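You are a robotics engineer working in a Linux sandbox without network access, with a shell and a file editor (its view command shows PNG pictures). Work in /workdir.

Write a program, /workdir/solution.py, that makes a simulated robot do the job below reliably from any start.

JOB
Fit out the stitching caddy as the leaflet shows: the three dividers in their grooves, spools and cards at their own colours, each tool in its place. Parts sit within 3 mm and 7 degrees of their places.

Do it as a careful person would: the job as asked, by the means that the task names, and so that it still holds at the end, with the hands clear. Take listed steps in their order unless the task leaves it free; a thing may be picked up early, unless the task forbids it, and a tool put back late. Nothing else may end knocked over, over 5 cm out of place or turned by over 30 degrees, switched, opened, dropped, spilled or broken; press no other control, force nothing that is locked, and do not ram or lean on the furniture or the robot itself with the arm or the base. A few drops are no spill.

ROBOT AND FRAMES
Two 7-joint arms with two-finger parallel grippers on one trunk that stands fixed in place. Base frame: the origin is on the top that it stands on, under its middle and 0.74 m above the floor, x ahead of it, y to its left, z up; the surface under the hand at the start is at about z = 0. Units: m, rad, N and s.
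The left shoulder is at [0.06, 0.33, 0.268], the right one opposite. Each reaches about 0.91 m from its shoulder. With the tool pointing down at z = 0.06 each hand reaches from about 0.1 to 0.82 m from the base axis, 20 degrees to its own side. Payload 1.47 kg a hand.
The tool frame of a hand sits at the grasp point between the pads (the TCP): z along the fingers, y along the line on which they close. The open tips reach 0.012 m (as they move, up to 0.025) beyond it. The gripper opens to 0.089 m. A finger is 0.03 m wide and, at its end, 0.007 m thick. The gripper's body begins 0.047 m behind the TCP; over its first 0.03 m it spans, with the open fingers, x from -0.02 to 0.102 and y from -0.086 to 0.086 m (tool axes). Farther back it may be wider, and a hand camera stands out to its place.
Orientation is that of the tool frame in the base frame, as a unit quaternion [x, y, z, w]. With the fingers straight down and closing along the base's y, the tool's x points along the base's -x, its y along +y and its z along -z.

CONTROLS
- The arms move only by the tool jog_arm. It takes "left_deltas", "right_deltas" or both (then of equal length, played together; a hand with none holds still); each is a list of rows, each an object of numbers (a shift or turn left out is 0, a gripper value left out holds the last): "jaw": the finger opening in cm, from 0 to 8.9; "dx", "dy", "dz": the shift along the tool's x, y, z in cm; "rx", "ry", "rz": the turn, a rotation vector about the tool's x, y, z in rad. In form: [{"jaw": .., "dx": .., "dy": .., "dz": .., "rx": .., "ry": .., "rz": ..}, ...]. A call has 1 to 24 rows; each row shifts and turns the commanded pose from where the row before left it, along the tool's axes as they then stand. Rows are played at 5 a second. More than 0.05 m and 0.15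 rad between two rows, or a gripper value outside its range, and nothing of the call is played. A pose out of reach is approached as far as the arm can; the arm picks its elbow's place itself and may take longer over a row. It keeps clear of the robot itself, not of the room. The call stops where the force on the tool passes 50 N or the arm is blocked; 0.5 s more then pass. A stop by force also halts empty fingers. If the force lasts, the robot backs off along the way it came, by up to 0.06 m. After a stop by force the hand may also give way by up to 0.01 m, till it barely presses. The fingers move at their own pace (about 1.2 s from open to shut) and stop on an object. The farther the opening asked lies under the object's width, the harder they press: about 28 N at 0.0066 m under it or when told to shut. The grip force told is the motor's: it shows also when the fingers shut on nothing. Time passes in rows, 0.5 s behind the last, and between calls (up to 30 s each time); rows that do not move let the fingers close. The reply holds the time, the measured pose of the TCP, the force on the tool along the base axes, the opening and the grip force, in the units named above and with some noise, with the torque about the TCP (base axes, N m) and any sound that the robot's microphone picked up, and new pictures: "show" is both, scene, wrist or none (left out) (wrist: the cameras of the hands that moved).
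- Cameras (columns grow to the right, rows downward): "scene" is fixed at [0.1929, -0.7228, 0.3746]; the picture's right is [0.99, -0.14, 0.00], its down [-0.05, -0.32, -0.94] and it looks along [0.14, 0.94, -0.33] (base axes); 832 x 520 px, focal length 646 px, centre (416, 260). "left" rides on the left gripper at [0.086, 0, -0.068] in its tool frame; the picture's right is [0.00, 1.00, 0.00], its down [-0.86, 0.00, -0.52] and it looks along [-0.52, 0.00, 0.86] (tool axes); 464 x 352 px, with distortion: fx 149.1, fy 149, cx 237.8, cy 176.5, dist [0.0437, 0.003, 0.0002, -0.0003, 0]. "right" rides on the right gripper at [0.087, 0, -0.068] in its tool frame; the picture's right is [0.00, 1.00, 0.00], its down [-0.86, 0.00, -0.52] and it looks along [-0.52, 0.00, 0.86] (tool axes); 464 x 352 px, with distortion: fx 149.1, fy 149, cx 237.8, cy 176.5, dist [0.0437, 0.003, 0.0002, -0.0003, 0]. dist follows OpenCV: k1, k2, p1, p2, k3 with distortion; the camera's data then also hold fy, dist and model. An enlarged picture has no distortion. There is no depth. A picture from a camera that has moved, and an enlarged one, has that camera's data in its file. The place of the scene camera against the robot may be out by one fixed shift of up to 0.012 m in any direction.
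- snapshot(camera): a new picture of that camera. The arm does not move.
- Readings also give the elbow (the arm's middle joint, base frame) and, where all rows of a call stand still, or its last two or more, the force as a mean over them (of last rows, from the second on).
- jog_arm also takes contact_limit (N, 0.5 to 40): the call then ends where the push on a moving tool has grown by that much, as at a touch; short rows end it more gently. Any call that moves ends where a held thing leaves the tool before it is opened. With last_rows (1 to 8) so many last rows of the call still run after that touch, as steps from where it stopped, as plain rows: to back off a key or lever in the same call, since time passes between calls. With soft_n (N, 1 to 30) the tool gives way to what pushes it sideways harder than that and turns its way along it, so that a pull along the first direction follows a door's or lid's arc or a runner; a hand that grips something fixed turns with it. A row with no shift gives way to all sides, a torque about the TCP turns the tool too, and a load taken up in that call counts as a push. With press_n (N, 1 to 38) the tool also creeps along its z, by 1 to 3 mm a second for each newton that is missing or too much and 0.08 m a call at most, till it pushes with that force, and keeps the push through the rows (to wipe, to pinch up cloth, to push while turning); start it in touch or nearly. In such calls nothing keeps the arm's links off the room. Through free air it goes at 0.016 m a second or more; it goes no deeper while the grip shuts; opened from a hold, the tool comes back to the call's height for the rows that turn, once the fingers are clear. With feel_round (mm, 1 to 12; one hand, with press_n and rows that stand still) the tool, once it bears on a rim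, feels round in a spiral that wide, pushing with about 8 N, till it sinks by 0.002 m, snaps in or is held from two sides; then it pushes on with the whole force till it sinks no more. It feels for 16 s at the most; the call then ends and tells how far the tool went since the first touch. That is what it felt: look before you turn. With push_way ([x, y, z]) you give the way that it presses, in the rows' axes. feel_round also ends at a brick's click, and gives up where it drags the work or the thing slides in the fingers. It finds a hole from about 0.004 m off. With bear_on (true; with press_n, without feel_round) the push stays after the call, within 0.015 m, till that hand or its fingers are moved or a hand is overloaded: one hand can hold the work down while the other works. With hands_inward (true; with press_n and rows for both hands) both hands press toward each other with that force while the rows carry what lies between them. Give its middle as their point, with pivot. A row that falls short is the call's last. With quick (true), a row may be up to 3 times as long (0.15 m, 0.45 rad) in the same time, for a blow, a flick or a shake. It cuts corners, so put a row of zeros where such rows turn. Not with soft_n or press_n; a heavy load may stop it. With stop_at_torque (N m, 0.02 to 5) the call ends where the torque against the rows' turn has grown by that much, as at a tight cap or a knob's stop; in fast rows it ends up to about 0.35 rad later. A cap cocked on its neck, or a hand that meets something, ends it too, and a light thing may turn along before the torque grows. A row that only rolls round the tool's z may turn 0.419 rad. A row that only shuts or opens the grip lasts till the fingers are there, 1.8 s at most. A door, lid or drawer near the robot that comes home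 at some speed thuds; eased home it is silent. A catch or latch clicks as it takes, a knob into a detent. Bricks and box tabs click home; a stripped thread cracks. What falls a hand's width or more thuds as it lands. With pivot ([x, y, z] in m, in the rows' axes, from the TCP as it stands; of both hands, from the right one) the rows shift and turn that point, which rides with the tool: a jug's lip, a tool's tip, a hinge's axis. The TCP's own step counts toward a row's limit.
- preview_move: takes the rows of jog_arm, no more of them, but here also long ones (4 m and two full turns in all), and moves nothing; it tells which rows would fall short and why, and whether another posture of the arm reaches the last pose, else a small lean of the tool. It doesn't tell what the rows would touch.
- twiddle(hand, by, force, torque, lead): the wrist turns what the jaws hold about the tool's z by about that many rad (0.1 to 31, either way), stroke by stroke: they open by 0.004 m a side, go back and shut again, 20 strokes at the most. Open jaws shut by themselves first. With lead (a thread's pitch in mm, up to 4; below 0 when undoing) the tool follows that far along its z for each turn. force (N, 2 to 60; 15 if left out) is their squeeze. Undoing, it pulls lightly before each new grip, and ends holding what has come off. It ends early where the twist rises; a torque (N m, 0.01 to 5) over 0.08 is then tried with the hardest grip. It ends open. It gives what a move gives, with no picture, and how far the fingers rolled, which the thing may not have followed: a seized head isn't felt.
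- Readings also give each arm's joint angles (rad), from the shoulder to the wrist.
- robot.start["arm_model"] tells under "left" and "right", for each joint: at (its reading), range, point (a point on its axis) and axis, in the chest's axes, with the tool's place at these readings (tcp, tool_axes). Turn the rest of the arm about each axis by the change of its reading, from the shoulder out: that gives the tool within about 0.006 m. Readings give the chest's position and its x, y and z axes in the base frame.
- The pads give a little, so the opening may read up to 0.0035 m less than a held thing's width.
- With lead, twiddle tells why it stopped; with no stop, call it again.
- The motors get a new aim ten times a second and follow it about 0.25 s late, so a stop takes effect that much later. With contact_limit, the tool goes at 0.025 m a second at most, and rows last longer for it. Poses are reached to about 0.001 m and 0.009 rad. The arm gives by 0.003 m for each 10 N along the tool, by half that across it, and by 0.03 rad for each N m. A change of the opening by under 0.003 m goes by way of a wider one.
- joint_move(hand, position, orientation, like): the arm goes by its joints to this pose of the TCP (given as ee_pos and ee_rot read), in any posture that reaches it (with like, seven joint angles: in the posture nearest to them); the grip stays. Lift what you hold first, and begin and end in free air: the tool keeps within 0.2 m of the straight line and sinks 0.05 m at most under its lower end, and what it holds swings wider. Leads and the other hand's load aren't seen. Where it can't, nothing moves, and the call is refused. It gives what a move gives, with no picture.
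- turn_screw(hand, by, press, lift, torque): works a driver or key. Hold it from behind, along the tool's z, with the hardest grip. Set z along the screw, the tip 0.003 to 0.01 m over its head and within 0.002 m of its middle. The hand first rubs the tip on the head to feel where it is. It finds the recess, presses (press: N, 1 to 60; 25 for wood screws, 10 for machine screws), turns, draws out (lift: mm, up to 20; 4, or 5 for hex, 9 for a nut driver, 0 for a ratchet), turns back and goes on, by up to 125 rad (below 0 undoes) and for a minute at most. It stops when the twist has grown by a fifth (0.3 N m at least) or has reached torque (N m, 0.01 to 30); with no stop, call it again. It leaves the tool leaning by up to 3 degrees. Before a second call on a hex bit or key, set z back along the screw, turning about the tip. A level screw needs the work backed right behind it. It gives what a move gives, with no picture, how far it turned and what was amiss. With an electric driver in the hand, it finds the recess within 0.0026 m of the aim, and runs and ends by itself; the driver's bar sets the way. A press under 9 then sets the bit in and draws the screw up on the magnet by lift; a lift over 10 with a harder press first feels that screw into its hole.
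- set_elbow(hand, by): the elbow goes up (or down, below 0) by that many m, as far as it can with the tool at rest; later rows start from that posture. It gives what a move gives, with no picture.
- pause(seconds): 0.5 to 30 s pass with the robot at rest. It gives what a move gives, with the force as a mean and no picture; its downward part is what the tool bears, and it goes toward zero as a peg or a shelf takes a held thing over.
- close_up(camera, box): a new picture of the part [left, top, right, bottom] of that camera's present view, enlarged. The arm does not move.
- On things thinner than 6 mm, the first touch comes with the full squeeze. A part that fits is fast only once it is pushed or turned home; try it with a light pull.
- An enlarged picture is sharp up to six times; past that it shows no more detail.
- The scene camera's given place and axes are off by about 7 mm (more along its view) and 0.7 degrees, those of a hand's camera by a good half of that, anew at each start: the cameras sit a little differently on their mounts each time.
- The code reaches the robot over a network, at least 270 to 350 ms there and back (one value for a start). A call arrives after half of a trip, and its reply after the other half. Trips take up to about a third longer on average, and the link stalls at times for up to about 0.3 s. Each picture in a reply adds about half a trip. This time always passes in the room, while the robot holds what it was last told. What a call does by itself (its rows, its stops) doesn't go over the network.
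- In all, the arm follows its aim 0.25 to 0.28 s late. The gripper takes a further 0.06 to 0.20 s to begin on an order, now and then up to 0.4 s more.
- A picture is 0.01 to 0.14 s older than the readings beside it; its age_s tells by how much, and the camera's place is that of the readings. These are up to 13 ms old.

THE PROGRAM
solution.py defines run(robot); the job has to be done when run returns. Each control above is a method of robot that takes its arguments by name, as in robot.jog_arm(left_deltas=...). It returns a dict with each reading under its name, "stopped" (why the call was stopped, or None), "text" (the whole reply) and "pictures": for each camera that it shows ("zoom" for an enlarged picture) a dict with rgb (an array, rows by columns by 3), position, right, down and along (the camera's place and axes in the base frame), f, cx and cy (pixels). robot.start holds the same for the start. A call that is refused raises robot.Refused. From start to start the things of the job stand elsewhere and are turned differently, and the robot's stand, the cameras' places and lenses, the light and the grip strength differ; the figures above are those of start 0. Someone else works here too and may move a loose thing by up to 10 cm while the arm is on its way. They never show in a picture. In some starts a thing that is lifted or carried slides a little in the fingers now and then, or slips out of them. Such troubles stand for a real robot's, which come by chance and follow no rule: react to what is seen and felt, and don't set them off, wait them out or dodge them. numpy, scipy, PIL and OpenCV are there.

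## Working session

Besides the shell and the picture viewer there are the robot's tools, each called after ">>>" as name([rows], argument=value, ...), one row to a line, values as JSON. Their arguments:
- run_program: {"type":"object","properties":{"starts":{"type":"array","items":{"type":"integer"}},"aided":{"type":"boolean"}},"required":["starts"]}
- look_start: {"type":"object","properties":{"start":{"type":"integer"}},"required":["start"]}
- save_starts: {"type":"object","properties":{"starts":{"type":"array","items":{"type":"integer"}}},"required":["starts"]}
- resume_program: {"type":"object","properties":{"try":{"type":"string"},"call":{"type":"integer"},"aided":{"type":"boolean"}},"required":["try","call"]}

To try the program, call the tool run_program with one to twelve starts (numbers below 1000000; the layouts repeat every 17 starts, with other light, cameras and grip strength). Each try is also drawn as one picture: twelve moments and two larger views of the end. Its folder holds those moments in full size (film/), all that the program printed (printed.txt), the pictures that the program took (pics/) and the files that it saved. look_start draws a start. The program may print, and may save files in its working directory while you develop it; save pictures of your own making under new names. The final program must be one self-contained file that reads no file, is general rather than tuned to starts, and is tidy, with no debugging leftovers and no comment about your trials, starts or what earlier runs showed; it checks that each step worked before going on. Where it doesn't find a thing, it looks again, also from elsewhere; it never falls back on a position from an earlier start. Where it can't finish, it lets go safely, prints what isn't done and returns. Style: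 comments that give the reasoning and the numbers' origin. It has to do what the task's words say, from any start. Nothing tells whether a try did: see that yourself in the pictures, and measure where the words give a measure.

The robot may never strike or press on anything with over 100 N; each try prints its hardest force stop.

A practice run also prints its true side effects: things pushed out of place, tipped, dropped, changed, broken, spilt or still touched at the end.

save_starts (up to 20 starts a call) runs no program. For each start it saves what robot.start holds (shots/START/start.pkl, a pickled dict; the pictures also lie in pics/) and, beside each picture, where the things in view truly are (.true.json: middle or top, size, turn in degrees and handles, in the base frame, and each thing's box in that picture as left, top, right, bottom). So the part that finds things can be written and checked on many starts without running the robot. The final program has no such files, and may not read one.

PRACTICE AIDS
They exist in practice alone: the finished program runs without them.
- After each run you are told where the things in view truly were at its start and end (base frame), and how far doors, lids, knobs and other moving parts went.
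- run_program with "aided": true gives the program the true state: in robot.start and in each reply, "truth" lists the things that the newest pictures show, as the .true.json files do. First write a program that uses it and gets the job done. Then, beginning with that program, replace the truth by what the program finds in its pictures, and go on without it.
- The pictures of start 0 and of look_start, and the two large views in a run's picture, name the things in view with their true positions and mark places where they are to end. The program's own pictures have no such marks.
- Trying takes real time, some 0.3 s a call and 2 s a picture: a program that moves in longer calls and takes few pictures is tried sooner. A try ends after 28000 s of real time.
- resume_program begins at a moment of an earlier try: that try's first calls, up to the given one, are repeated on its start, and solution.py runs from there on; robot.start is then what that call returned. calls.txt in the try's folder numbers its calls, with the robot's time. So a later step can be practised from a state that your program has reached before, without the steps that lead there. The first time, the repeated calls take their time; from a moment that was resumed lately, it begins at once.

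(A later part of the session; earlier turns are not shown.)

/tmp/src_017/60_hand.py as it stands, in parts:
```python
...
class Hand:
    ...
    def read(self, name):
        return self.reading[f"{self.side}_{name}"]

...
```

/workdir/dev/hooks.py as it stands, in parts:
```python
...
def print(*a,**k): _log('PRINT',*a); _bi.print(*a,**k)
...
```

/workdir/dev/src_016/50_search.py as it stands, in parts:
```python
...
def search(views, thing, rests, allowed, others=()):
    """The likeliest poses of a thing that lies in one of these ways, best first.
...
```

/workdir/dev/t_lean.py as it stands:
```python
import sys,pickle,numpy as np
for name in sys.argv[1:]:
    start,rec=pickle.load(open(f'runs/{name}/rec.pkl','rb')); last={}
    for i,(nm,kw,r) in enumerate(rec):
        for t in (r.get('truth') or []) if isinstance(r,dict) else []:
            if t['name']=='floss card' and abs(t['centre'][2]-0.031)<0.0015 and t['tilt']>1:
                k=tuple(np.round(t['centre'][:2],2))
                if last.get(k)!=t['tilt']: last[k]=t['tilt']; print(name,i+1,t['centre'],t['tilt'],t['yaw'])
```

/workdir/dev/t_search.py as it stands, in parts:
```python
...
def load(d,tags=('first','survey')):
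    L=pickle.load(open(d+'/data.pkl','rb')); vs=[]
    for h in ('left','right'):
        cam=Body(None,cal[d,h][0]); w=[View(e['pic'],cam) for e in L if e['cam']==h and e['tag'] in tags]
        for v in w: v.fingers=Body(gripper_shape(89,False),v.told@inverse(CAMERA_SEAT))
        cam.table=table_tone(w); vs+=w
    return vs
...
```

```bash
cd /workdir; python3 dev/t_aim.py 016_start5 132-150 | cut -c1-200;  python3 dev/t_aim.py 017_start2 310-324 | cut -c1-200; python3 - <<'E'
import pickle
st,rec=pickle.load(open('/workdir/runs/016_start5/rec.pkl','rb'))
for i in (135,137,138): print(rec[i][0],rec[i][1],'\n',rec[i][2]['text'][:420],'\n')
E
```

```text
132 jog l 5 12 [406.7 528.9  66.9] off [-0.6 -0.1  0.8] 0.0  [-0.463, 0.058, -0.058, 2.499, 0.002, 0.583, -0.264] 274.9 
133 jog l 2  [406.1 528.8 100.7] off [-1.1 -0.5  0.3] 0.0  [-0.461, -0.03, -0.061, 2.48, -0.007, 0.689, -0.257] 276.1 
134 jog l 12  [227.5 392.8 100.7] off [-0.3 -0.1 -0.1] 0.003  [-0.571, -1.087, 0.318, 3.163, 0.319, 1.072, -0.445] 279.3 
136 jog l 6 4 [226.7 391.9  86.9] off [ 0.3  0.2 14.1] 0.002 NOT [-0.637, -1.115, 0.415, 3.157, 0.417, 1.103, -0.513] 282.6 []
138 jog l 20 3 [227.  392.1  81.3] off [ 0.   0.  19.6] 0.0 NOT [-0.637, -1.117, 0.415, 3.157, 0.417, 1.103, -0.511] 293.0 []
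139 jog l 22 4 [227.  392.1  57.3] off [ 0.   0.  43.6] 0.0 NOT [-0.637, -1.117, 0.415, 3.157, 0.417, 1.103, -0.511] 298.2 []
140 jog l 24  [227.  392.1 100.9] off [ 0.4  1.1 -2.4] 0.002  [-0.639, -1.1, 0.417, 3.161, 0.419, 1.086, -0.515] 299.4 
141 jog l 18 3 [227.4 393.2  81.3] off [ 0.1  0.1 17.4] 0.002 NOT [-0.639, -1.1, 0.417, 3.159, 0.419, 1.086, -0.515] 303.8 []
142 jog l 21 4 [227.5 393.3  57.3] off [ 0.   0.  41.4] 0.0 NOT [-0.639, -1.1, 0.417, 3.159, 0.419, 1.086, -0.515] 308.8 []
143 jog l 24  [227.5 393.3  98.7] off [ 1.8  1.5 -2.1] 0.002 NOT [-0.656, -1.082, 0.442, 3.157, 0.442, 1.066, -0.532] 310.0 []
144 jog l 16 3 [229.3 394.8  81.3] off [-0.1 -0.1 15.2] 0.0 NOT [-0.656, -1.08, 0.44, 3.157, 0.443, 1.066, -0.532] 314.0 []
145 jog l 20 4 [229.2 394.7  57.3] off [ 0.   0.  39.2] 0.0 NOT [-0.656, -1.08, 0.44, 3.157, 0.442, 1.066, -0.532] 318.8 []
146 jog l 24  [229.2 394.7  96.5] off [ 0.6  1.6 -3. ] 0.002 NOT [-0.661, -1.056, 0.443, 3.159, 0.445, 1.042, -0.538] 320.2 []
147 jog l 13 3 [229.8 396.3  81.3] off [ 0.   0.9 12.2] 0.0 NOT [-0.665, -1.054, 0.44, 3.159, 0.443, 1.04, -0.541] 323.6 []
148 jog l 19 4 [229.8 397.2  57.3] off [ 0.   0.  36.2] 0.0 NOT [-0.665, -1.054, 0.44, 3.159, 0.443, 1.04, -0.541] 328.2 []
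150 jog l 2 12 [229.8 397.2  96.5] off [ 1.1  0.3 -1.1] 0.0  [-0.668, -1.052, 0.438, 3.152, 0.44, 1.045, -0.541] 331.7 
312 jog r 1  [ 2.068e+02 -1.000e-01  2.604e+02] off [ 0.2  0.7 -0.5] 0.003  [1.129, -0.384, 0.021, 2.327, 0.009, 1.201, -0.009] 651.0 
313 jog r 9  [234.3 238.7 134.9] off [-10.  -84.2  44.4] 0.291 NOT [1.218, 0.412, 0.147, 1.621, -0.265, 1.414, -0.098] 652.8 []
315 jog r 5  [292.6 230.1 179. ] off [-67.8 -75.    1.1] 0.296 NOT [1.218, 0.414, 0.147, 1.618, -0.265, 1.415, -0.099] 654.7 []
316 jog r 3  [224.8 155.1 199.5] off [ 0.1 -0.8 -0.6] 0.0  [1.216, 0.396, 0.15, 1.588, -0.262, 1.461, -0.11] 664.1 
317 joi r 0  [220.   -5.8 260. ] off [ 0.3 -0.3 -0.1] 0.003  [1.047, -0.386, 0.058, 2.33, 0.021, 1.199, -0.023] 666.0 
320 jog r 1  [220.   -5.8 260. ] off [ 0.3 -0.2  0. ] 0.003  [1.047, -0.387, 0.058, 2.33, 0.021, 1.197, -0.023] 667.7 
321 jog r 9  [233.7 237.3 134.2] off [ -5.  -83.8  41.4] 0.283 NOT [1.215, 0.421, 0.147, 1.621, -0.276, 1.41, -0.101] 670.3 []
323 jog r 5  [292.9 229.7 175.4] off [-62.9 -74.2   0.1] 0.274 NOT [1.218, 0.433, 0.147, 1.604, -0.284, 1.422, -0.106] 672.0 []
324 jog r 3  [230.  155.5 200.1] off [-0.   0.2  1.2] 0.003  [1.216, 0.414, 0.15, 1.559, -0.279, 1.485, -0.12] 681.8 
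jog_arm {'left_deltas': [{'dx': -0.08580044509440277, 'dy': 0.08256189417378268, 'dz': 0.011137513584492942, 'rx': 0.001505684308250184, 'ry': -5.8874717610731206e-05, 'rz': -6.636187519527423e-05}, {'dx': 0.0003071010435118371, 'dy': 0.0005149448459917938, 'dz': 0.27510231444422273, 'rx': -1.488607559365086e-15, 'ry': -1.3462481093448082e-19, 'rz': -2.5342427100984688e-17}, {'dx': 0.000307101043506286, 'dy': 0.0005149448459917938, 'dz': 0.27510231444422273, 'rx': -1.488607559365086e-15, 'ry': -1.3462481093448082e-19, 'rz': -2.5342427100984688e-17}, {'dx': 0.0003071010435118371, 'dy': 0.0005149448459973449, 'dz': 0.2751023144442241, 'rx': -1.488607559365086e-15, 'ry': -1.3462481093448082e-19, 'rz': -2.5342427100984688e-17}, {'dx': 0.000307101043506286, 'dy': 0.0005149448459917938, 'dz': 0.27510231444422273, 'rx': -1.488607559365086e-15, 'ry': -1.3462481093448082e-19, 'rz': -2.5342427100984688e-17}, {'dx': 0.0003071010435118371, 'dy': 0.0005149448459917938, 'dz': 0.27510231444422273, 'rx': -1.488607559365086e-15, 'ry': -1.3462481093448082e-19, 'rz': -2.5342427100984688e-17}], 'contact_limit': 4} 
 clock: 282.6
left_ee_pos: [0.227, 0.3921, 0.101]
left_ee_rot: [0.998, 0.065, -0.001, 0.0]
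left_wrist_force: [-0.2, 0.0, -0.4]
left_moment: [-0.01, 0.01, -0.02]
left_opening: 0.0298
left_gripper_force: 27.6
left_joint angles: [-0.637, -1.115, 0.415, 3.157, 0.417, 1.103, -0.513]
left_elbow: [-0.1194, 0.1691, 0.4391]
left hand out of reach, approached as far as the arm can: row 3 (row 3: the arm would meet the robot's b 

jog_arm {'left_deltas': [{'dx': 0.00019621949506332115, 'dy': 1.2796907239431832e-05, 'dz': 0.09845686173405727, 'rx': 1.35525271560688e-20, 'ry': -1.3010413062391688e-18, 'rz': 8.454832333910078e-23}, {'dx': 0.00019621949506887226, 'dy': 1.2796907244982947e-05, 'dz': 0.09845686173405727, 'rx': 1.355250005724722e-20, 'ry': -1.3010413062391688e-18, 'rz': 5.750369939985533e-23}, {'dx': 0.00019621949506332115, 'dy': 1.2796907244982947e-05, 'dz': 0.09845686173405865, 'rx': 0.0, 'ry': -1.0842008717420681e-18, 'rz': 8.454832333910078e-23}, {'dx': 0.00019621949505777003, 'dy': 1.2796907239431832e-05, 'dz': 0.09845686173405727, 'rx': 0.0, 'ry': -1.3010413062391688e-18, 'rz': 8.454832333987115e-23}, {'dx': 0.00019621949506332115, 'dy': 1.2796907239431832e-05, 'dz': 0.09845686173405727, 'rx': -1.35525271560688e-20, 'ry': -1.3010413062391688e-18, 'rz': 8.454832333910078e-23}, {'dx': 0.00019621949506887226, 'dy': 1.2796907250534062e-05, 'dz': 0.09845686173405865, 'rx': 2.71050543121376e-20, 'ry': -1.5178813071551246e-18, 'rz': 1.1273109778649487e-22}, {'dx': 0.00019621949505777003, 'dy': 1.2796907233880717e-05, 'dz': 0.09845686173405727, 'rx': 2.71050543121376e-20, 'ry': -1.5178817407362697e-18, 'rz': 8.454832333910078e-23}, {'dx': 0.00019621949506332115, 'dy': 1.2796907239431832e-05, 'dz': 0.09845686173405727, 'rx': 0.0, 'ry': -1.3010413062391688e-18, 'rz': 8.454832333987115e-23}, {'dx': 0.00019621949506332115, 'dy': 1.2796907244982947e-05, 'dz': 0.09845686173405865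, 'rx': 1.355250005724722e-20, 'ry': -1.3010413062391688e-18, 'rz': 5.750369939908496e-23}, {'dx': 0.00019621949506332115, 'dy': 1.2796907239431832e-05, 'dz': 0.09845686173405588, 'rx': 0.0, 'ry': -1.3010413062391688e-18, 'rz': 8.454832333987115e-23}, {'dx': 0.00019621949506332115, 'dy': 1.2796907244982947e-05, 'dz': 0.09845686173405865, 'rx': 2.71050543121376e-20, 'ry': -1.3010413062391688e-18, 'rz': 2.7638399040316722e-17}, {'dx': 0.00019621949506332115, 'dy': 1.2796907239431832e-05, 'dz': 0.09845686173405865, 'rx': 1.355250005724722e-20, 'ry': -1.3010413062391688e-18, 'rz': 5.750369939985533e-23}, {'dx': 0.00019621949506332115, 'dy': 1.2796907244982947e-05, 'dz': 0.09845686173405727, 'rx': -1.35525271560688e-20, 'ry': -1.3010413062391688e-18, 'rz': 8.454832333910078e-23}, {'dx': 0.00019621949506887226, 'dy': 1.2796907244982947e-05, 'dz': 0.09845686173405727, 'rx': 0.0, 'ry': -1.3010413062391688e-18, 'rz': 8.454832333987115e-23}, {'dx': 0.00019621949506332115, 'dy': 1.2796907239431832e-05, 'dz': 0.09845686173405865, 'rx': 2.71050543121376e-20, 'ry': -1.3010413062391688e-18, 'rz': 8.454832333910078e-23}, {'dx': 0.00019621949506332115, 'dy': 1.2796907244982947e-05, 'dz': 0.09845686173405588, 'rx': 0.0, 'ry': -1.7347217416522252e-18, 'rz': 1.1273109778649487e-22}, {'dx': 0.00019621949505777003, 'dy': 1.2796907239431832e-05, 'dz': 0.09845686173405865, 'rx': 0.0, 'ry': -1.3010413062391688e-18, 'rz': 8.454832333910078e-23}, {'dx': 0.00019621949506332115, 'dy': 1.2796907233880717e-05, 'dz': 0.09845686173405865, 'rx': 1.355250005724722e-20, 'ry': -1.3010413062391688e-18, 'rz': 5.750369939985533e-23}, {'dx': 0.00019621949506887226, 'dy': 1.2796907244982947e-05, 'dz': 0.09845686173405588, 'rx': 0.0, 'ry': -1.3010413062391688e-18, 'rz': 8.454832333910078e-23}, {'dx': 0.00019621949505777003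, 'dy': 1.2796907244982947e-05, 'dz': 0.09845686173405865, 'rx': 0.0, 'ry': -1.3010413062391688e-18, 'rz': 8.454832333987115e-23}], 'contact_limit': 3} 
 clock: 293.0
left_ee_pos: [0.227, 0.3921, 0.1009]
left_ee_rot: [0.998, 0.065, -0.001, 0.0]
left_wrist_force: [-0.9, 0.0, 0.0]
left_moment: [-0.03, -0.03, -0.04]
left_opening: 0.0298
left_gripper_force: 27.5
left_joint angles: [-0.637, -1.117, 0.415, 3.157, 0.417, 1.103, -0.511]
left_elbow: [-0.1194, 0.1691, 0.4391]
right_ee_pos: [0.2512, -0.5985, 0.3291]
right_ee_rot: [0.89, -0.456, 0.0, 0.001]
right_wrist_force: [0. 

jog_arm {'left_deltas': [{'dx': 0.00039518828545692664, 'dy': 2.5754243632158946e-05, 'dz': 0.19815170802413712, 'rx': 1.35525271560688e-20, 'ry': -1.3010413062391688e-18, 'rz': 8.454832333910078e-23}, {'dx': 0.00039518828546247775, 'dy': 2.5754243632158946e-05, 'dz': 0.1981517080241385, 'rx': 2.710502721331602e-20, 'ry': -1.3010413062391688e-18, 'rz': 5.750369939985533e-23}, {'dx': 0.00039518828545692664, 'dy': 2.575424362660783e-05, 'dz': 0.1981517080241385, 'rx': -2.71050543121376e-20, 'ry': -8.673608708261126e-19, 'rz': 5.636554889247706e-23}, {'dx': 0.0003951882854513755, 'dy': 2.5754243632158946e-05, 'dz': 0.1981517080241385, 'rx': 1.35525271560688e-20, 'ry': -1.0842008717420681e-18, 'rz': 8.454832333987115e-23}, {'dx': 0.00039518828545692664, 'dy': 2.5754243632158946e-05, 'dz': 0.1981517080241385, 'rx': 0.0, 'ry': -1.3010413062391688e-18, 'rz': 8.454832333910078e-23}, {'dx': 0.00039518828545692664, 'dy': 2.575424363771006e-05, 'dz': 0.19815170802413712, 'rx': 1.35525271560688e-20, 'ry': -1.3010413062391688e-18, 'rz': 8.454832333987115e-23}, {'dx': 0.00039518828545692664, 'dy': 2.575424362660783e-05, 'dz': 0.1981517080241385, 'rx': 2.71050543121376e-20, 'ry': -1.3010413062391688e-18, 'rz': 8.454832333987115e-23},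 {'dx': 0.00039518828545692664, 'dy': 2.5754243632158946e-05, 'dz': 0.1981517080241385, 'rx': -2.71050543121376e-20, 'ry': -1.0842008717420681e-18, 'rz': 8.454832333910078e-23}, {'dx': 0.00039518828546247775, 'dy': 2.575424362660783e-05, 'dz': 0.19815170802413712, 'rx': 2.710502721331602e-20, 'ry': -1.0842013053232135e-18, 'rz': 2.932092495323161e-23}, {'dx': 0.00039518828545692664, 'dy': 2.575424363771006e-05, 'dz': 0.1981517080241385, 'rx': 0.0, 'ry': -1.3010413062391688e-18, 'rz': 8.454832333910078e-23}, {'dx': 0.0003951882854513755, 'dy': 2.575424362660783e-05, 'dz': 0.19815170802413712, 'rx': 1.35525271560688e-20, 'ry': -1.3010413062391688e-18, 'rz': 8.454832333987115e-23}, {'dx': 0.0003951882854513755, 'dy': 2.5754243632158946e-05, 'dz': 0.1981517080241385, 'rx': 2.71050543121376e-20, 'ry': -1.3010413062391688e-18, 'rz': 2.7638399040316722e-17}, {'dx': 0.00039518828545692664, 'dy': 2.5754243632158946e-05, 'dz': 0.1981517080241399, 'rx': -2.7098821579310545e-26, 'ry': -1.0842008717420681e-18, 'rz': 5.750369939985533e-23}, {'dx': 0.00039518828545692664, 'dy': 2.575424362660783e-05, 'dz': 0.19815170802413712, 'rx': 0.0, 'ry': -1.0842013053232135e-18, 'rz': 5.636554889247706e-23}, {'dx': 0.00039518828545692664, 'dy': 2.575424363771006e-05, 'dz': 0.1981517080241385, 'rx': 1.35525271560688e-20, 'ry': -1.3010413062391688e-18, 'rz': 8.454832333987115e-23}, {'dx': 0.00039518828546247775, 'dy': 2.575424362660783e-05, 'dz': 0.19815170802413712, 'rx': 4.065755436938482e-20, 'ry': -1.3010413062391688e-18, 'rz': 5.750369939908496e-23}, {'dx': 0.00039518828545692664, 'dy': 2.575424363771006e-05, 'dz': 0.1981517080241399, 'rx': -1.355250005724722e-20, 'ry': -1.5178817407362697e-18, 'rz': 1.1159294727988697e-22}, {'dx': 0.00039518828545692664, 'dy': 2.575424362660783e-05, 'dz': 0.1981517080241385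, 'rx': -1.35525271560688e-20, 'ry': -1.0842008717420681e-18, 'rz': 8.454832333987115e-23}, {'dx': 0.00039518828545692664, 'dy': 2.5754243632158946e-05, 'dz': 0.19815170802413712, 'rx': 0.0, 'ry': -1.3010413062391688e-18, 'rz': 8.454832333910078e-23}, {'dx': 0.00039518828545692664, 'dy': 2.5754243632158946e-05, 'dz': 0.1981517080241378, 'rx': 2.710502721331602e-20, 'ry': -1.0842013053232135e-18, 'rz': 2.932092495323161e-23}, {'dx': 0.0003951882854513755, 'dy': 2.5754243632158946e-05, 'dz': 0.1981517080241392, 'rx': 0.0, 'ry': -1.3010413062391688e-18, 'rz': 8.454832333910078e-23}, {'dx': 0.00039518828545692664, 'dy': 2.5754243632158946e-05, 'dz': 0.1981517080241378, 'rx': -1.35525271560688e-20, 'ry': -1.0842008717420681e-18, 'rz': 8.454832333987115e-23}], 'contact_limit': 4} 
 clock: 298.2
left_ee_pos: [0.227, 0.3921, 0.1009]
left_ee_rot: [0.998, 0.065, -0.001, 0.0]
left_wrist_force: [0.0, -0.5, -0.2]
left_moment: [0.02, 0.06, 0.03]
left_opening: 0.0298
left_gripper_force: 28.3
left_joint angles: [-0.637, -1.117, 0.415, 3.157, 0.417, 1.103, -0.511]
left_elbow: [-0.1194, 0.1691, 0.4391]
right_ee_pos: [0.2512, -0.5985, 0.3291]
right_ee_rot: [0.89, -0.456, 0.0, 0.001]
right_wrist_force: [-0.1 
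```

```bash
cd /workdir; python3 dev/t_aim.py 017_start1 70-82 | cut -c1-150;  python3 dev/t_aim.py 017_start1 134-166 | cut -c1-150; echo; python3 dev/t_aim.py 017_start1 388-420 | cut -c1-150
```

```text
70 jog l 3 4 [271.3  58.8  77.3] off [-0.7  0.4 -0.5] 0.005  [0.757, -0.129, 0.159, 2.676, 0.03, 0.606, 0.534] 159.5 
71 jog l 3 4 [271.5  58.9  77.3] off [0.1 0.1 0.2] 0.005  [0.757, -0.133, 0.154, 2.679, 0.042, 0.602, 0.52] 160.9 
72 jog l 9 3 [271.5  58.9  71.1] off [ 0.1 -0.2  1.1] 0.005  [0.756, -0.115, 0.155, 2.681, 0.038, 0.583, 0.522] 163.6 
73 jog l 16 4 [271.4  58.7  43.3] off [0.3 0.6 3.2] 0.005 NOT [0.749, -0.031, 0.159, 2.697, 0.017, 0.483, 0.536] 167.3 ["stopped in row 15 (left hand)
74 jog l 1  [271.7  59.3  46.5] off [ 0.   0.  -0.1] 0.002  [0.749, -0.031, 0.159, 2.697, 0.017, 0.483, 0.536] 168.5 
75 jog l 10 4 [271.8  59.2  70.4] off [ 0.1  1.1 -0.2] 0.002  [0.75, -0.112, 0.159, 2.686, 0.038, 0.574, 0.518] 171.3 
76 jog l 4  [271.9  60.3 134.4] off [2.2 2.9 0.7] 0.0 NOT [0.745, -0.29, 0.148, 2.623, 0.061, 0.813, 0.489] 173.0 []
77 jog l 4  [288.  100.7 135.2] off [-0.5 -0.3 -1.6] 0.0  [0.703, -0.356, 0.089, 2.686, 0.045, 0.819, 0.398] 174.6 
79 jog l 4  [287.5 100.4 199.6] off [-2.  -3.5  0. ] 0.0 NOT [0.702, -0.468, 0.093, 2.566, 0.051, 1.049, 0.401] 177.9 []
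80 joi l 0  [311.7  70.5 259.6] off [ 0.1 -0.  -0.1] 0.004  [0.812, -0.387, -0.01, 2.33, -0.002, 1.197, -0.005] 179.4 
134 jog l 4  [284.3  79.5 199.7] off [1.7 0.4 2. ] 0.0  [0.867, -0.422, -0.03, 2.529, -0.014, 1.038, -1.087] 287.4 
135 joi l 0  [242.2  20.4 259.7] off [ 0.1 -0.3 -0. ] 0.006  [1.007, -0.394, 0.031, 2.337, 0.007, 1.197, -0.014] 289.6 
138 jog l 1  [242.2  20.4 259.7] off [ 0.2 -0.1 -0.3] 0.006  [1.007, -0.394, 0.031, 2.339, 0.009, 1.196, -0.016] 291.8 
139 jog l 8  [189.6 209.4 135.2] off [-0.5 -1.3 -4.2] 0.004 NOT [0.901, -0.398, -0.028, 2.721, -0.099, 1.361, -0.122] 294.2 []
141 jog l 4  [132.5 206.2 131. ] off [-0.9 -0.3  2.7] 0.004  [1.014, -0.534, 0.033, 2.81, 0.012, 1.415, -0.019] 296.6 
142 jog l 21 8 [132.5 206.2  76.2] off [-0.1  2.4  3.4] 0.004 NOT [1.004, -0.38, 0.038, 2.887, 0.009, 1.185, -0.023] 301.7 []
143 jog l 4  [132.4 208.6 134.5] off [ 0.8 -3.   1.2] 0.0 NOT [0.998, -0.532, 0.044, 2.803, 0.014, 1.421, -0.026] 303.3 []
144 jog l 4  [133.2 205.6 199.5] off [-1.7  1.  -2.1] 0.0  [1.019, -0.644, 0.023, 2.684, 0.009, 1.649, -0.017] 306.6 
145 joi l 0  [240.5  17.7 259.9] off [-0.5 -0.   0. ] 0.007  [0.988, -0.386, 0.054, 2.327, 0.017, 1.204, -0.017] 308.2 
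148 jog l 1  [240.5  17.7 259.9] off [-0.5  0.1 -0.1] 0.005  [0.988, -0.389, 0.054, 2.33, 0.017, 1.201, -0.017] 309.9 
149 jog l 8  [189.  208.4 134.5] off [2.5 2.1 0.2] 0.005 NOT [0.908, -0.403, -0.045, 2.714, -0.11, 1.377, -0.129] 312.4 []
151 jog l 4  [132.8 206.1 134.7] off [-1.  -0.1 -0.9] 0.003  [1.019, -0.532, 0.026, 2.808, 0.01, 1.415, -0.012] 314.8 
152 jog l 22 8 [132.8 206.1  76.3] off [-3.6 -1.4  0.2] 0.004 NOT [1.018, -0.361, 0.042, 2.883, 0.021, 1.169, -0.007] 320.1 []
153 jog l 4  [129.2 204.7 134.6] off [-0.3  1.8  2.7] 0.0 NOT [1.009, -0.55, 0.044, 2.808, 0.021, 1.431, -0.014] 321.7 []
154 jog l 4  [128.9 206.5 199.6] off [-0.3 -1.  -1.8] 0.0  [1.03, -0.644, 0.023, 2.684, 0.014, 1.651, -0.003] 325.0 
155 joi l 0  [240.8  18.1 259.9] off [-0.3 -0.5  0.5] 0.008  [0.995, -0.382, 0.042, 2.323, 0.023, 1.21, -0.024] 326.5 
158 jog l 1  [240.8  18.1 259.9] off [-0.4 -0.4  0.5] 0.004  [0.995, -0.387, 0.047, 2.328, 0.017, 1.204, -0.021] 328.2 
159 jog l 8  [189.3 208.3 134.6] off [-1.7  2.5  0.4] 0.006 NOT [0.918, -0.412, -0.049, 2.721, -0.105, 1.382, -0.119] 330.7 []
161 jog l 4  [131.  208.5 135.6] off [ 0.6 -0.6 -0.4] 0.006  [0.998, -0.541, 0.045, 2.81, 0.016, 1.424, -0.024] 333.0 
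162 jog l 22 8 [130.8 208.5  76.8] off [ 1.9 -2.2 -0.1] 0.006  [0.99, -0.358, 0.058, 2.882, 0.017, 1.171, -0.023] 338.3 
164 jog l 14 3 [123.  221.6  51.4] off [ 1.7 -3.4  0.4] 0.004 NOT [0.99, -0.314, 0.065, 2.946, 0.023, 1.063, -0.021] 342.8 []
165 jog l 1  [124.7 218.2  51.8] off [-0.1  0.   0.1] 0.0  [0.99, -0.314, 0.065, 2.946, 0.023, 1.063, -0.019] 344.2 
166 jog l 8 12 [124.2 216.9  66.9] off [1.2 2.2 0.2] 0.002  [0.986, -0.382, 0.061, 2.937, 0.021, 1.14, -0.026] 346.8 

388 jog l 9 4 [284.1  -6.3  55.6] off [-0.4 -0.4  2.6] 0.004 NOT [0.937, 0.099, 0.045, 2.482, -0.009, 0.562, -0.949] 798.7 ["stopped in row 8 (left ha
389 jog l 1  [283.7  -6.7  58.2] off [ 0.   0.  -0.1] 0.0  [0.937, 0.101, 0.045, 2.482, -0.009, 0.562, -0.949] 800.1 
390 jog l 11 4 [283.7  -6.8  84.7] off [ 0.4 -0.2 -0.7] 0.0  [0.934, 0.035, 0.051, 2.466, -0.003, 0.644, -0.953] 803.2 
391 jog l 4  [284.1  -7.  134.6] off [ 0.  -0.4 -1.1] 0.0  [0.927, -0.075, 0.058, 2.419, 0.005, 0.801, -0.96] 804.9 
392 jog l 3  [246.8   7.  133.6] off [-1.2 -3.9 -0.1] 0.0 NOT [0.956, -0.171, 0.098, 2.519, 0.023, 0.796, -0.904] 806.3 []
394 jog l 5  [245.6   3.1 219.3] off [ 2.5  2.7 -1.1] 0.0 NOT [0.946, -0.305, 0.093, 2.381, 0.031, 1.068, -0.922] 811.1 []
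395 joi l 0  [250.8 598.6 329.3] off [-0.5 -0.3  0.8] 0.008  [-0.944, -0.513, -0.005, 2.227, -0.007, 1.422, 0.009] 814.2 
396 joi r 0  [157.3  16.5 259.9] off [0.1 0.1 0.1] 0.007  [1.314, -0.387, -0.012, 2.328, -0.01, 1.206, 0.005] 817.8 
399 jog r 1  [157.3  16.5 259.9] off [0.2 0.1 0.1] 0.005  [1.312, -0.387, -0.012, 2.33, -0.009, 1.204, 0.005] 819.7 
400 jog r 11  [ 144.1 -135.5  136.7] off [-0.1  0.9  0.5] 0.005  [1.026, -0.391, -0.171, 2.704, 0.251, 1.292, 0.494] 822.7 
402 jog r 4  [107.8 -93.  137.2] off [0.6 1.9 2.5] 0.005 NOT [1.15, -0.34, -0.113, 2.665, 0.36, 1.241, 0.599] 824.9 []
403 jog r 4  [108.4 -91.1 200. ] off [ 1.9  0.5 -1.9] 0.0  [1.127, -0.44, -0.105, 2.566, 0.332, 1.429, 0.663] 828.3 
404 joi r 0  [157.2  17.3 260.4] off [ 0.6 -0.   0.3] 0.002  [1.281, -0.387, 0.014, 2.328, 0.007, 1.203, -0.009] 830.3 
407 jog r 1  [157.2  17.3 260.4] off [ 0.5 -0.2  0.1] 0.002  [1.281, -0.389, 0.014, 2.328, 0.007, 1.203, -0.009] 832.0 
408 jog r 11  [ 144.5 -135.   136.8] off [1.1 0.5 1.9] 0.004  [1.03, -0.391, -0.18, 2.7, 0.246, 1.295, 0.492] 835.1 
410 jog r 4  [107.7 -92.8 138.7] off [-2.6 -0.7  1.6] 0.004 NOT [1.119, -0.356, -0.079, 2.677, 0.37, 1.246, 0.592] 837.4 []
411 jog r 4  [105.1 -93.5 200. ] off [ 2.5 -1.3 -1.3] 0.0 NOT [1.096, -0.461, -0.075, 2.58, 0.34, 1.44, 0.654] 841.1 []
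412 joi r 0  [157.1  17.5 260.4] off [ 0.7 -0.3  0.8] 0.004  [1.293, -0.387, 0.005, 2.327, 0.0, 1.206, 0.0] 843.0 
415 jog r 1  [157.1  17.5 260.4] off [ 0.7 -0.6  0.5] 0.005  [1.292, -0.389, 0.005, 2.328, 0.0, 1.204, 0.002] 844.7 
416 jog r 11  [ 144.4 -134.7  136.7] off [ 1.5 -0.7  0.6] 0.004  [1.033, -0.391, -0.188, 2.704, 0.248, 1.29, 0.494] 847.8 
418 jog r 4  [107.9 -93.2 137.3] off [ 2.  -1.5 -1.9] 0.002 NOT [1.117, -0.34, -0.094, 2.681, 0.367, 1.232, 0.579] 850.0 []
419 jog r 4  [109.9 -94.7 200. ] off [-0.6  0.   0.1] 0.0  [1.133, -0.463, -0.117, 2.576, 0.328, 1.438, 0.668] 854.1 
420 joi r 0  [157.3  17.4 260.5] off [0.3 0.2 0.7] 0.007  [1.292, -0.386, 0.002, 2.327, 0.005, 1.204, -0.003] 855.9 
```

```bash
cd /workdir; cat > dev/t_cards.py <<'E'
import sys,re,glob
for d in sys.argv[1:]:
  for f in sorted(glob.glob(f'runs/{d}*/log.txt')):
    L=open(f).read().split('\n'); cur=None
    for i,l in enumerate(L):
        if '=====' in l: cur=l
        if 'SITS' in l and cur and 'card' in cur and 'card' in l:
            js=[x for x in L[max(0,i-22):i] if ' jog ' in x]
            k=max((n for n,x in enumerate(js) if re.search(r' o [0-2]\.\d ',x)),default=None)
            if k is None or k+2>=len(js): continue
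            g=lambda x:[float(v) for v in re.search(r't [\d.]+ \[([^\]]*)\]',x)[1].split(',')]
            F=re.search(r'F (\[[^\]]*\])',js[k])[1]
            a,b,c=g(js[k]),g(js[k+1]),g(js[k+2]); p=g(js[k-1])
            ln=[x for x in L[max(0,i-30):i] if 'lined' in x]
            print(f.split('/')[1],l[:6],l.split()[2],l.split()[-3:],'W' if any('press_n' in x for x in js) else ' ','F',F,'down',[round(y-x,1) for x,y in zip(p,a)],'open',[round(y-x,1) for x,y in zip(a,b)],'up',[round(y-x,1) for x,y in zip(b,c)],ln[-1].split('lined')[1] if ln else '','S' if 'STOP' in js[k] else '-')
E
python3 dev/t_cards.py 016 017 | cut -c1-200; python3 dev/t_lean.py 017_start0 017_start1 017_start2 017_start5 017_start9 017_start12 | head -60
```

```text
016_start12 [669]  teal ['True', '0.2', '0.3'] W F [0.0, -0.5, 0.9] down [-0.2, 0.0, 0.0] open [0.2, 0.3, 0.0] up [0.4, 0.1, 19.9]  [1.14, -0.03, 11.79] S
016_start12 [701]  orange ['False', '0.9', '0.4'] W F [2.3, 0.3, 1.5] down [-0.1, 0.3, 0.1] open [0.1, 0.2, -0.1] up [-0.1, -1.4, 19.7]  [-0.32, -0.26, 12.26] S
016_start12 [2724] purple ['True', '0.6', '0.3']   F [-0.7, -0.4, 0.3] down [0.2, 0.3, -5.4] open [0.0, 0.0, -0.1] up [-0.1, 0.2, 19.0]  [-0.04, 0.13, 10.64] S
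016_start12 [2749] pink ['True', '0.8', '0.2']   F [-0.4, 1.1, -0.1] down [-0.4, 0.2, -6.8] open [0.1, 0.0, -0.1] up [-1.4, -0.8, 19.4]  [0.33, -0.31, 11.77] S
016_start2 [1361] teal ['True', '0.3', '0.2']   F [-0.6, 0.3, 1.3] down [0.2, -0.2, -6.6] open [0.0, 0.0, -0.1] up [-0.1, -0.2, 18.8]  [-0.12, 0.22, 10.0] S
016_start2 [1440] orange ['True', '0.7', '0.2']   F [-0.8, 0.5, 1.0] down [0.4, 0.8, -5.3] open [0.0, -0.1, 0.0] up [-0.4, -0.3, 20.7]  [0.31, -0.17, 10.96] S
016_start2 [1470] purple ['True', '0.5', '0.4']   F [-0.4, -0.5, 0.2] down [0.6, 0.2, -5.6] open [-1.0, -0.5, 0.2] up [-1.3, -0.4, 19.6]  [0.26, -0.59, 11.81] S
016_start2 [1584] pink ['True', '0.7', '0.4'] W F [0.5, 0.0, 1.0] down [-0.2, -0.1, 0.0] open [0.1, 0.2, -0.1] up [0.5, 0.2, 19.6]  [-0.56, 0.15, 11.29] S
016_start5 [549]  teal ['True', '1.6', '4.6'] W F [-1.4, -1.7, 7.1] down [0.3, 0.6, -0.2] open [0.0, -0.4, 0.0] up [0.5, -0.5, 14.9]  [0.28, 0.41, 11.38] -
016_start5 [580]  orange ['True', '0.5', '0.4']   F [-0.6, -0.4, -0.2] down [0.1, -0.1, -5.4] open [0.0, 0.0, -0.1] up [0.4, -0.2, 19.2]  [0.35, 0.97, 11.22] S
016_start5 [607]  purple ['True', '0.4', '0.1']   F [0.1, 0.4, 0.4] down [0.2, -0.4, -5.2] open [0.1, 0.0, -0.1] up [-0.1, 0.6, 18.8]  [-0.08, -0.29, 11.47] S
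016_start5 [681]  pink ['True', '0.3', '0.2']   F [-1.0, 0.3, 0.6] down [-0.5, 1.1, -3.8] open [1.0, 0.0, -0.1] up [6.6, 1.1, 19.4]  [-0.45, -1.15, 10.78] S
016_start9 [233]  teal ['True', '0.9', '0.5']   F [-0.1, 0.3, 0.5] down [0.0, 0.1, -5.3] open [0.0, -0.1, 0.0] up [0.6, -0.1, 21.2]  [-0.28, -0.13, 11.02] S
016_start9 [258]  orange ['True', '0.4', '0.1']   F [-0.3, 0.1, 0.8] down [0.0, 0.3, -4.8] open [0.0, 0.0, -0.1] up [-0.2, -0.3, 19.7]  [-0.21, -0.22, 10.33] S
016_start9 [374]  pink ['True', '0.4', '0.1']   F [-0.8, -0.2, 0.5] down [0.3, 0.4, -4.4] open [0.1, 0.1, -0.1] up [3.3, 9.9, 17.7]  [-0.05, -0.4, 10.89] S
017_start0 [240]  teal ['True', '2.0', '5.4']   F [0.6, -0.1, 0.8] down [0.2, 0.1, -6.1] open [0.0, -0.1, 0.0] up [-0.2, -0.1, 20.2]  [0.62, -0.01, 11.95] S
017_start0 [265]  orange ['True', '0.4', '0.2']   F [0.4, 0.6, 0.4] down [0.2, 0.0, -5.3] open [0.0, 0.0, -0.1] up [-0.4, -0.3, 20.0]  [0.09, 0.34, 11.39] S
017_start0 [290]  purple ['True', '0.5', '0.3']   F [0.5, -0.8, 1.2] down [-0.3, 0.2, -5.5] open [0.3, 1.1, 0.1] up [1.1, 0.1, 20.5]  [-0.41, 0.01, 11.19] S
017_start0 [442]  pink ['True', '0.6', '0.5'] W F [1.0, 0.7, 1.5] down [-0.1, 0.4, 0.1] open [0.1, 0.0, -0.1] up [-0.7, 0.0, 18.9]  [0.08, -0.05, 11.63] S
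017_start0 [1165] teal ['True', '1.4', '0.2'] W F [1.2, 1.2, 1.6] down [-0.1, -0.1, 0.1] open [0.0, 0.1, 0.0] up [-0.6, 0.4, 20.9]  [-0.48, -0.09, 11.8] S
017_start1 [277]  teal ['True', '0.8', '0.0']   F [0.3, -0.6, 1.3] down [-0.4, 0.3, -5.1] open [0.0, 0.0, 0.0] up [0.2, -0.5, 20.3]  [0.12, 0.32, 11.34] S
017_start1 [303]  orange ['True', '2.2', '5.9']   F [0.3, 0.1, 1.4] down [-0.9, 0.5, -7.2] open [0.0, 0.0, -0.1] up [-0.1, 0.0, 19.7]  [-0.41, 0.12, 11.27] S
017_start1 [332]  purple ['True', '0.8', '0.1']   F [0.1, -0.1, 0.8] down [-0.4, -0.1, -5.8] open [0.0, -0.1, -0.1] up [-0.1, 0.5, 19.4]  [0.48, -0.04, 10.35] S
017_start1 [357]  pink ['True', '0.6', '0.1'] W F [0.9, 0.7, 0.1] down [0.0, -0.2, 0.0] open [0.3, 0.2, 0.0] up [0.2, -0.6, 21.2]  [0.39, 0.01, 12.87] S
017_start1 [770]  orange ['False', '2.0', '3.5'] W F [1.4, 0.8, 0.3] down [0.0, 0.2, 0.0] open [0.0, 0.1, -0.1] up [0.1, -1.5, 19.1]  [-0.65, -0.29, 11.75] S
017_start1 [985]  orange ['True', '0.9', '0.5']   F [0.4, -0.8, 0.2] down [0.1, -0.4, -6.4] open [0.0, 0.0, 0.0] up [-0.1, -0.7, 20.3]  [-0.76, 1.26, 12.5] S
017_start12 [286]  teal ['True', '0.5', '0.2']   F [0.2, 0.7, 0.0] down [0.1, 0.6, -5.1] open [0.0, 0.0, 0.0] up [0.4, -1.0, 20.7]  [0.31, -0.03, 12.65] S
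017_start12 [310]  orange ['True', '0.5', '0.2']   F [0.2, -0.2, 0.4] down [0.1, -0.1, -5.0] open [0.0, -0.1, 0.0] up [0.4, -0.2, 19.6]  [-0.08, -0.22, 13.31] S
017_start12 [335]  purple ['True', '0.3', '0.3']   F [0.1, 1.1, 0.8] down [0.3, 0.0, -6.1] open [0.0, 0.0, -0.1] up [-0.4, 0.3, 20.6]  [-0.01, -0.23, 10.28] S
017_start12 [360]  pink ['True', '0.5', '0.4']   F [1.1, 0.1, -1.1] down [-0.8, 0.5, -4.3] open [0.0, 0.0, 0.3] up [1.1, -0.3, 20.8]  [-0.36, -0.1, 10.33] S
017_start2 [471]  teal ['True', '0.7', '0.5'] W F [1.1, -0.6, 0.8] down [-0.1, 0.1, 0.0] open [0.0, 0.0, 0.0] up [-0.4, 0.0, 19.6]  [-0.84, -0.12, 10.37] S
017_start2 [501]  orange ['True', '0.8', '0.4']   F [0.1, 0.3, -0.1] down [0.0, -0.2, -5.9] open [0.0, 0.0, 0.0] up [0.4, -0.1, 20.3]  [-0.18, 0.14, 12.29] S
017_start2 [528]  purple ['False', '2.8', '7.4']   F [0.2, 0.5, 0.1] down [0.0, 0.5, -5.4] open [0.0, 0.0, 0.0] up [0.2, -0.6, 21.4]  [-0.24, 0.04, 11.54] S
017_start2 [586]  purple ['False', '0.4', '1.4']   F [0.2, -0.5, 0.1] down [0.2, 0.7, -5.9] open [0.0, 0.0, -0.1] up [0.4, -1.1, 20.4]  [-0.11, -0.41, 10.49] S
017_start2 [643]  pink ['True', '0.6', '0.1']   F [-0.8, -0.3, 1.5] down [1.3, 0.3, -5.8] open [-0.1, 0.0, 0.0] up [-0.1, -0.6, 20.1]  [-0.19, 0.16, 10.26] S
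017_start5 [255]  teal ['True', '0.4', '0.2']   F [-1.2, -0.2, 3.3] down [0.2, 0.4, -6.9] open [-0.3, -0.4, -2.8] up [0.7, 0.1, 20.4]  [-0.11, -0.4, 12.42] -
017_start5 [279]  orange ['True', '0.3', '0.2']   F [-0.5, -0.4, 0.6] down [0.1, 0.2, -5.9] open [0.0, 0.0, -0.1] up [0.3, -0.3, 20.1]  [-0.52, -0.17, 10.04] S
017_start5 [307]  purple ['True', '0.4', '0.2']   F [0.8, 0.1, 0.3] down [0.2, -0.4, -4.7] open [0.0, 0.0, -0.1] up [0.0, 0.4, 19.5]  [-0.26, 0.01, 11.57] S
017_start5 [338]  pink ['True', '0.4', '0.1'] W F [0.8, 0.5, 1.0] down [0.0, -0.1, 0.1] open [0.0, 0.1, -0.1] up [6.1, 0.7, 19.7]  [1.89, 0.56, 12.14] S
017_start9 [246]  teal ['True', '0.4', '0.3']   F [-0.9, 0.5, 0.2] down [0.1, -0.2, -5.0] open [0.2, 0.0, -0.1] up [0.5, 0.3, 20.2]  [-0.46, 0.24, 10.36] S
017_start9 [272]  orange ['True', '1.2', '0.2']   F [0.6, 0.3, -0.3] down [-0.5, -0.3, -6.0] open [0.0, 0.0, 0.0] up [0.4, -0.2, 21.0]  [-0.44, 0.33, 11.7] S
017_start9 [299]  purple ['True', '0.3', '0.5']   F [0.1, 0.7, 0.1] down [0.1, -0.5, -5.6] open [0.0, 0.0, 0.0] up [2.9, 10.3, 17.9]  [-0.96, 0.28, 11.52] S
017_start9 [328]  pink ['True', '1.2', '0.5']   F [0.6, 0.7, 0.2] down [-0.1, 0.2, -5.8] open [0.0, 0.0, 0.0] up [-0.3, 0.4, 20.9]  [0.51, -0.51, 11.86] S
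017_start0 236 [0.292, -0.045, 0.031] 5 -84.0
017_start0 259 [0.292, -0.045, 0.031] 6 -84.0
017_start0 436 [0.359, -0.001, 0.031] 179 -84.0
017_start0 436 [0.292, -0.046, 0.031] 7 -84.0
017_start0 437 [0.359, -0.001, 0.031] 180 -84.0
017_start0 1137 [0.292, -0.046, 0.031] 9 -84.0
017_start0 1139 [0.36, -0.009, 0.031] 173 -84.0
017_start0 1139 [0.364, -0.045, 0.031] 7 -84.0
017_start0 1139 [0.289, -0.017, 0.031] 7 -84.0
017_start0 1159 [0.363, -0.046, 0.031] 7 -84.0
017_start1 299 [0.201, -0.021, 0.031] 5 -111.0
017_start1 300 [0.201, -0.021, 0.031] 6 -111.0
017_start1 351 [0.201, -0.021, 0.031] 7 -111.0
017_start1 754 [0.201, -0.021, 0.031] 6 -111.0
017_start1 764 [0.201, -0.02, 0.031] 2 -111.0
017_start1 766 [0.201, -0.018, 0.031] 4 -111.0
017_start1 767 [0.202, -0.017, 0.031] 7 -111.0
017_start1 966 [0.202, -0.017, 0.031] 8 -111.0
017_start2 524 [0.315, -0.072, 0.031] 5 -95.0
017_start2 525 [0.315, -0.073, 0.031] 7 -95.0
017_start2 582 [0.316, -0.071, 0.031] 2 -95.0
```

```bash
cd /workdir; cat > dev/t_tr2.py <<'E'
import sys,pickle,numpy as np
name=sys.argv[1]; key=sys.argv[2]; a,b=map(int,sys.argv[3].split('-'))
st,rec=pickle.load(open(f'runs/{name}/rec.pkl','rb')); h=None
for i in range(a-1,b):
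    nm,kw,r=rec[i]
    if not isinstance(r,dict): continue
    if nm=='jog_arm': h='left' if 'left_deltas' in kw else 'right'; p=np.array(r[h+'_ee_pos'])
    if h is None: continue
    ts=[t for t in r.get('truth') or [] if key in t['name'] and 'centre' in t]
    t=min(ts,key=lambda t:np.linalg.norm(t['centre']-p),default=None)
    print(i+1,nm[:4],(r.get('clock'),r[h+'_ee_pos'],r[h+'_wrist_force'],r[h+'_opening'],kw.get('contact_limit'),'S' if r['stopped'] else '') if nm=='jog_arm' else '',(t['centre'],t['tilt'],t['yaw']) if t else '')
E
python3 dev/t_tr2.py 017_start0 card 229-241; python3 dev/t_tr2.py 017_start1 card 293-303; python3 dev/t_tr2.py 017_start2 card 518-528; python3 dev/t_tr2.py 017_start2 card 492-501
```

```text
229 jog_ (496.8, [0.2905, -0.0432, 0.0813], [-0.4, 0.7, 0.6], 0.002, 4, '') ([0.291, -0.043, 0.043], 0, -84.0)
230 clos  ([0.291, -0.043, 0.043], 0, -84.0)
231 jog_ (499.2, [0.2906, -0.0431, 0.0814], [0.1, 0.2, -0.2], 0.002, 4, '') ([0.291, -0.043, 0.043], 0, -84.0)
232 jog_ (500.7, [0.2906, -0.0431, 0.0814], [0.4, -0.3, 0.8], 0.002, 4, '') ([0.291, -0.043, 0.043], 0, -84.0)
233 jog_ (502.1, [0.2914, -0.0443, 0.0813], [0.9, 0.2, -0.9], 0.002, 4, '') ([0.292, -0.044, 0.043], 0, -84.0)
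234 jog_ (504.7, [0.2913, -0.0437, 0.0754], [-0.9, -0.8, -0.2], 0.002, 3, '') ([0.292, -0.043, 0.037], 0, -84.0)
235 jog_ (506.9, [0.2915, -0.0436, 0.0693], [0.6, -0.1, 0.8], 0.002, 4, 'S') ([0.292, -0.043, 0.031], 0, -84.0)
236 jog_ (508.4, [0.2915, -0.0437, 0.0693], [-0.5, 0.3, -0.5], 0.0097, None, '') ([0.292, -0.045, 0.031], 5, -84.0)
237 jog_ (511.1, [0.2913, -0.0438, 0.0895], [0.2, 0.2, 0.0], 0.0097, 4, '') ([0.292, -0.045, 0.031], 5, -84.0)
238 jog_ (512.7, [0.2916, -0.0434, 0.1361], [0.1, 0.1, 0.4], 0.0097, None, '') ([0.292, -0.045, 0.031], 5, -84.0)
239 jog_ (514.2, [0.2966, -0.0826, 0.1366], [-0.8, -0.3, -0.1], 0.0097, None, '') ([0.292, -0.045, 0.031], 5, -84.0)
240 clos  ([0.292, -0.045, 0.031], 5, -84.0)
241 jog_ (518.2, [0.2962, -0.0819, 0.2013], [-0.5, -0.6, 0.6], 0.0097, None, '') ([0.292, -0.045, 0.031], 5, -84.0)
293 jog_ (607.3, [0.1998, -0.0193, 0.0787], [-0.1, 0.7, 0.0], 0.0022, 4, '') ([0.201, -0.02, 0.043], 1, -111.0)
294 clos  ([0.201, -0.02, 0.043], 1, -111.0)
295 jog_ (609.8, [0.2009, -0.0197, 0.0789], [-0.6, -0.2, -0.8], 0.0022, 4, '') ([0.202, -0.02, 0.043], 1, -111.0)
296 jog_ (611.3, [0.2011, -0.019, 0.0787], [-0.3, 0.0, -0.2], 0.0022, 4, '') ([0.202, -0.019, 0.043], 1, -111.0)
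297 jog_ (613.7, [0.2012, -0.0191, 0.0747], [-0.6, -0.2, -0.4], 0.0022, 3, '') ([0.202, -0.019, 0.038], 1, -111.0)
298 jog_ (615.9, [0.2003, -0.0186, 0.0675], [0.3, 0.1, 1.4], 0.0022, 4, 'S') ([0.201, -0.019, 0.031], 0, -111.0)
299 jog_ (617.4, [0.2003, -0.0186, 0.0674], [0.2, 0.3, 0.0], 0.0102, None, '') ([0.201, -0.021, 0.031], 5, -111.0)
300 jog_ (620.0, [0.2002, -0.0186, 0.0871], [-0.6, 0.6, 0.2], 0.0102, 4, '') ([0.201, -0.021, 0.031], 6, -111.0)
301 jog_ (621.7, [0.1991, -0.0175, 0.133], [-0.3, 0.2, 0.4], 0.0102, None, '') ([0.201, -0.021, 0.031], 6, -111.0)
302 jog_ (623.3, [0.2127, 0.0191, 0.1333], [-1.2, -0.1, -1.0], 0.0102, None, '') ([0.201, -0.021, 0.031], 6, -111.0)
303 clos  ([0.201, -0.021, 0.031], 6, -111.0)
519 jog_ (1090.5, [0.3152, -0.0699, 0.0793], [0.2, 0.3, -1.1], 0.002, 4, '') ([0.316, -0.07, 0.042], 1, -95.0)
520 jog_ (1091.9, [0.3156, -0.0709, 0.0795], [0.5, 0.2, -0.4], 0.002, 4, '') ([0.316, -0.07, 0.042], 1, -95.0)
521 jog_ (1093.4, [0.3147, -0.0713, 0.0793], [0.0, -0.5, 0.5], 0.002, 4, '') ([0.315, -0.071, 0.042], 1, -95.0)
522 jog_ (1095.9, [0.3152, -0.071, 0.0735], [0.3, 0.4, 1.0], 0.002, 3, '') ([0.316, -0.07, 0.037], 1, -95.0)
523 jog_ (1097.7, [0.3152, -0.0705, 0.0681], [0.2, 0.5, 0.1], 0.002, 4, 'S') ([0.316, -0.07, 0.031], 1, -95.0)
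524 jog_ (1099.3, [0.3152, -0.0705, 0.0681], [0.2, -0.7, 0.5], 0.01, None, '') ([0.315, -0.072, 0.031], 5, -95.0)
525 jog_ (1101.9, [0.3154, -0.0711, 0.0895], [0.0, 0.2, 0.7], 0.01, 4, '') ([0.315, -0.073, 0.031], 7, -95.0)
526 jog_ (1103.5, [0.3148, -0.072, 0.136], [0.3, 0.1, -0.1], 0.01, None, '') ([0.315, -0.073, 0.031], 7, -95.0)
527 jog_ (1105.2, [0.3101, -0.1113, 0.1355], [-0.1, -0.2, -1.3], 0.01, None, '') ([0.315, -0.073, 0.031], 7, -95.0)
528 clos  ([0.315, -0.073, 0.031], 7, -95.0)
492 jog_ (1040.0, [0.2461, -0.028, 0.0806], [0.7, 0.6, 0.1], 0.0018, 4, '') ([0.247, -0.028, 0.043], 0, -95.0)
493 jog_ (1041.5, [0.2462, -0.028, 0.0806], [0.2, -0.1, -0.5], 0.0018, 4, '') ([0.247, -0.028, 0.043], 1, -95.0)
494 jog_ (1043.0, [0.2462, -0.0279, 0.0806], [-0.3, -0.7, 0.2], 0.0018, 4, '') ([0.247, -0.028, 0.043], 1, -95.0)
495 jog_ (1045.7, [0.2461, -0.0274, 0.0743], [0.7, 0.2, 2.5], 0.0018, 3, '') ([0.246, -0.028, 0.037], 1, -95.0)
496 jog_ (1047.6, [0.2461, -0.0276, 0.0684], [0.1, 0.3, -0.1], 0.0018, 4, 'S') ([0.247, -0.028, 0.031], 1, -95.0)
497 jog_ (1049.1, [0.2461, -0.0276, 0.0684], [0.2, 0.8, -0.2], 0.01, None, '') ([0.246, -0.028, 0.031], 0, -95.0)
498 jog_ (1051.8, [0.2465, -0.0277, 0.0887], [0.3, -0.1, 0.3], 0.01, 4, '') ([0.246, -0.028, 0.031], 0, -95.0)
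499 jog_ (1053.5, [0.248, -0.0277, 0.1346], [1.5, 0.8, 0.8], 0.01, None, '') ([0.246, -0.028, 0.031], 0, -95.0)
500 jog_ (1054.9, [0.2451, -0.068, 0.1345], [1.3, 0.3, -0.5], 0.01, None, '') ([0.243, -0.064, 0.031], 0, -95.0)
501 clos  ([0.243, -0.064, 0.031], 0, -95.0)
```

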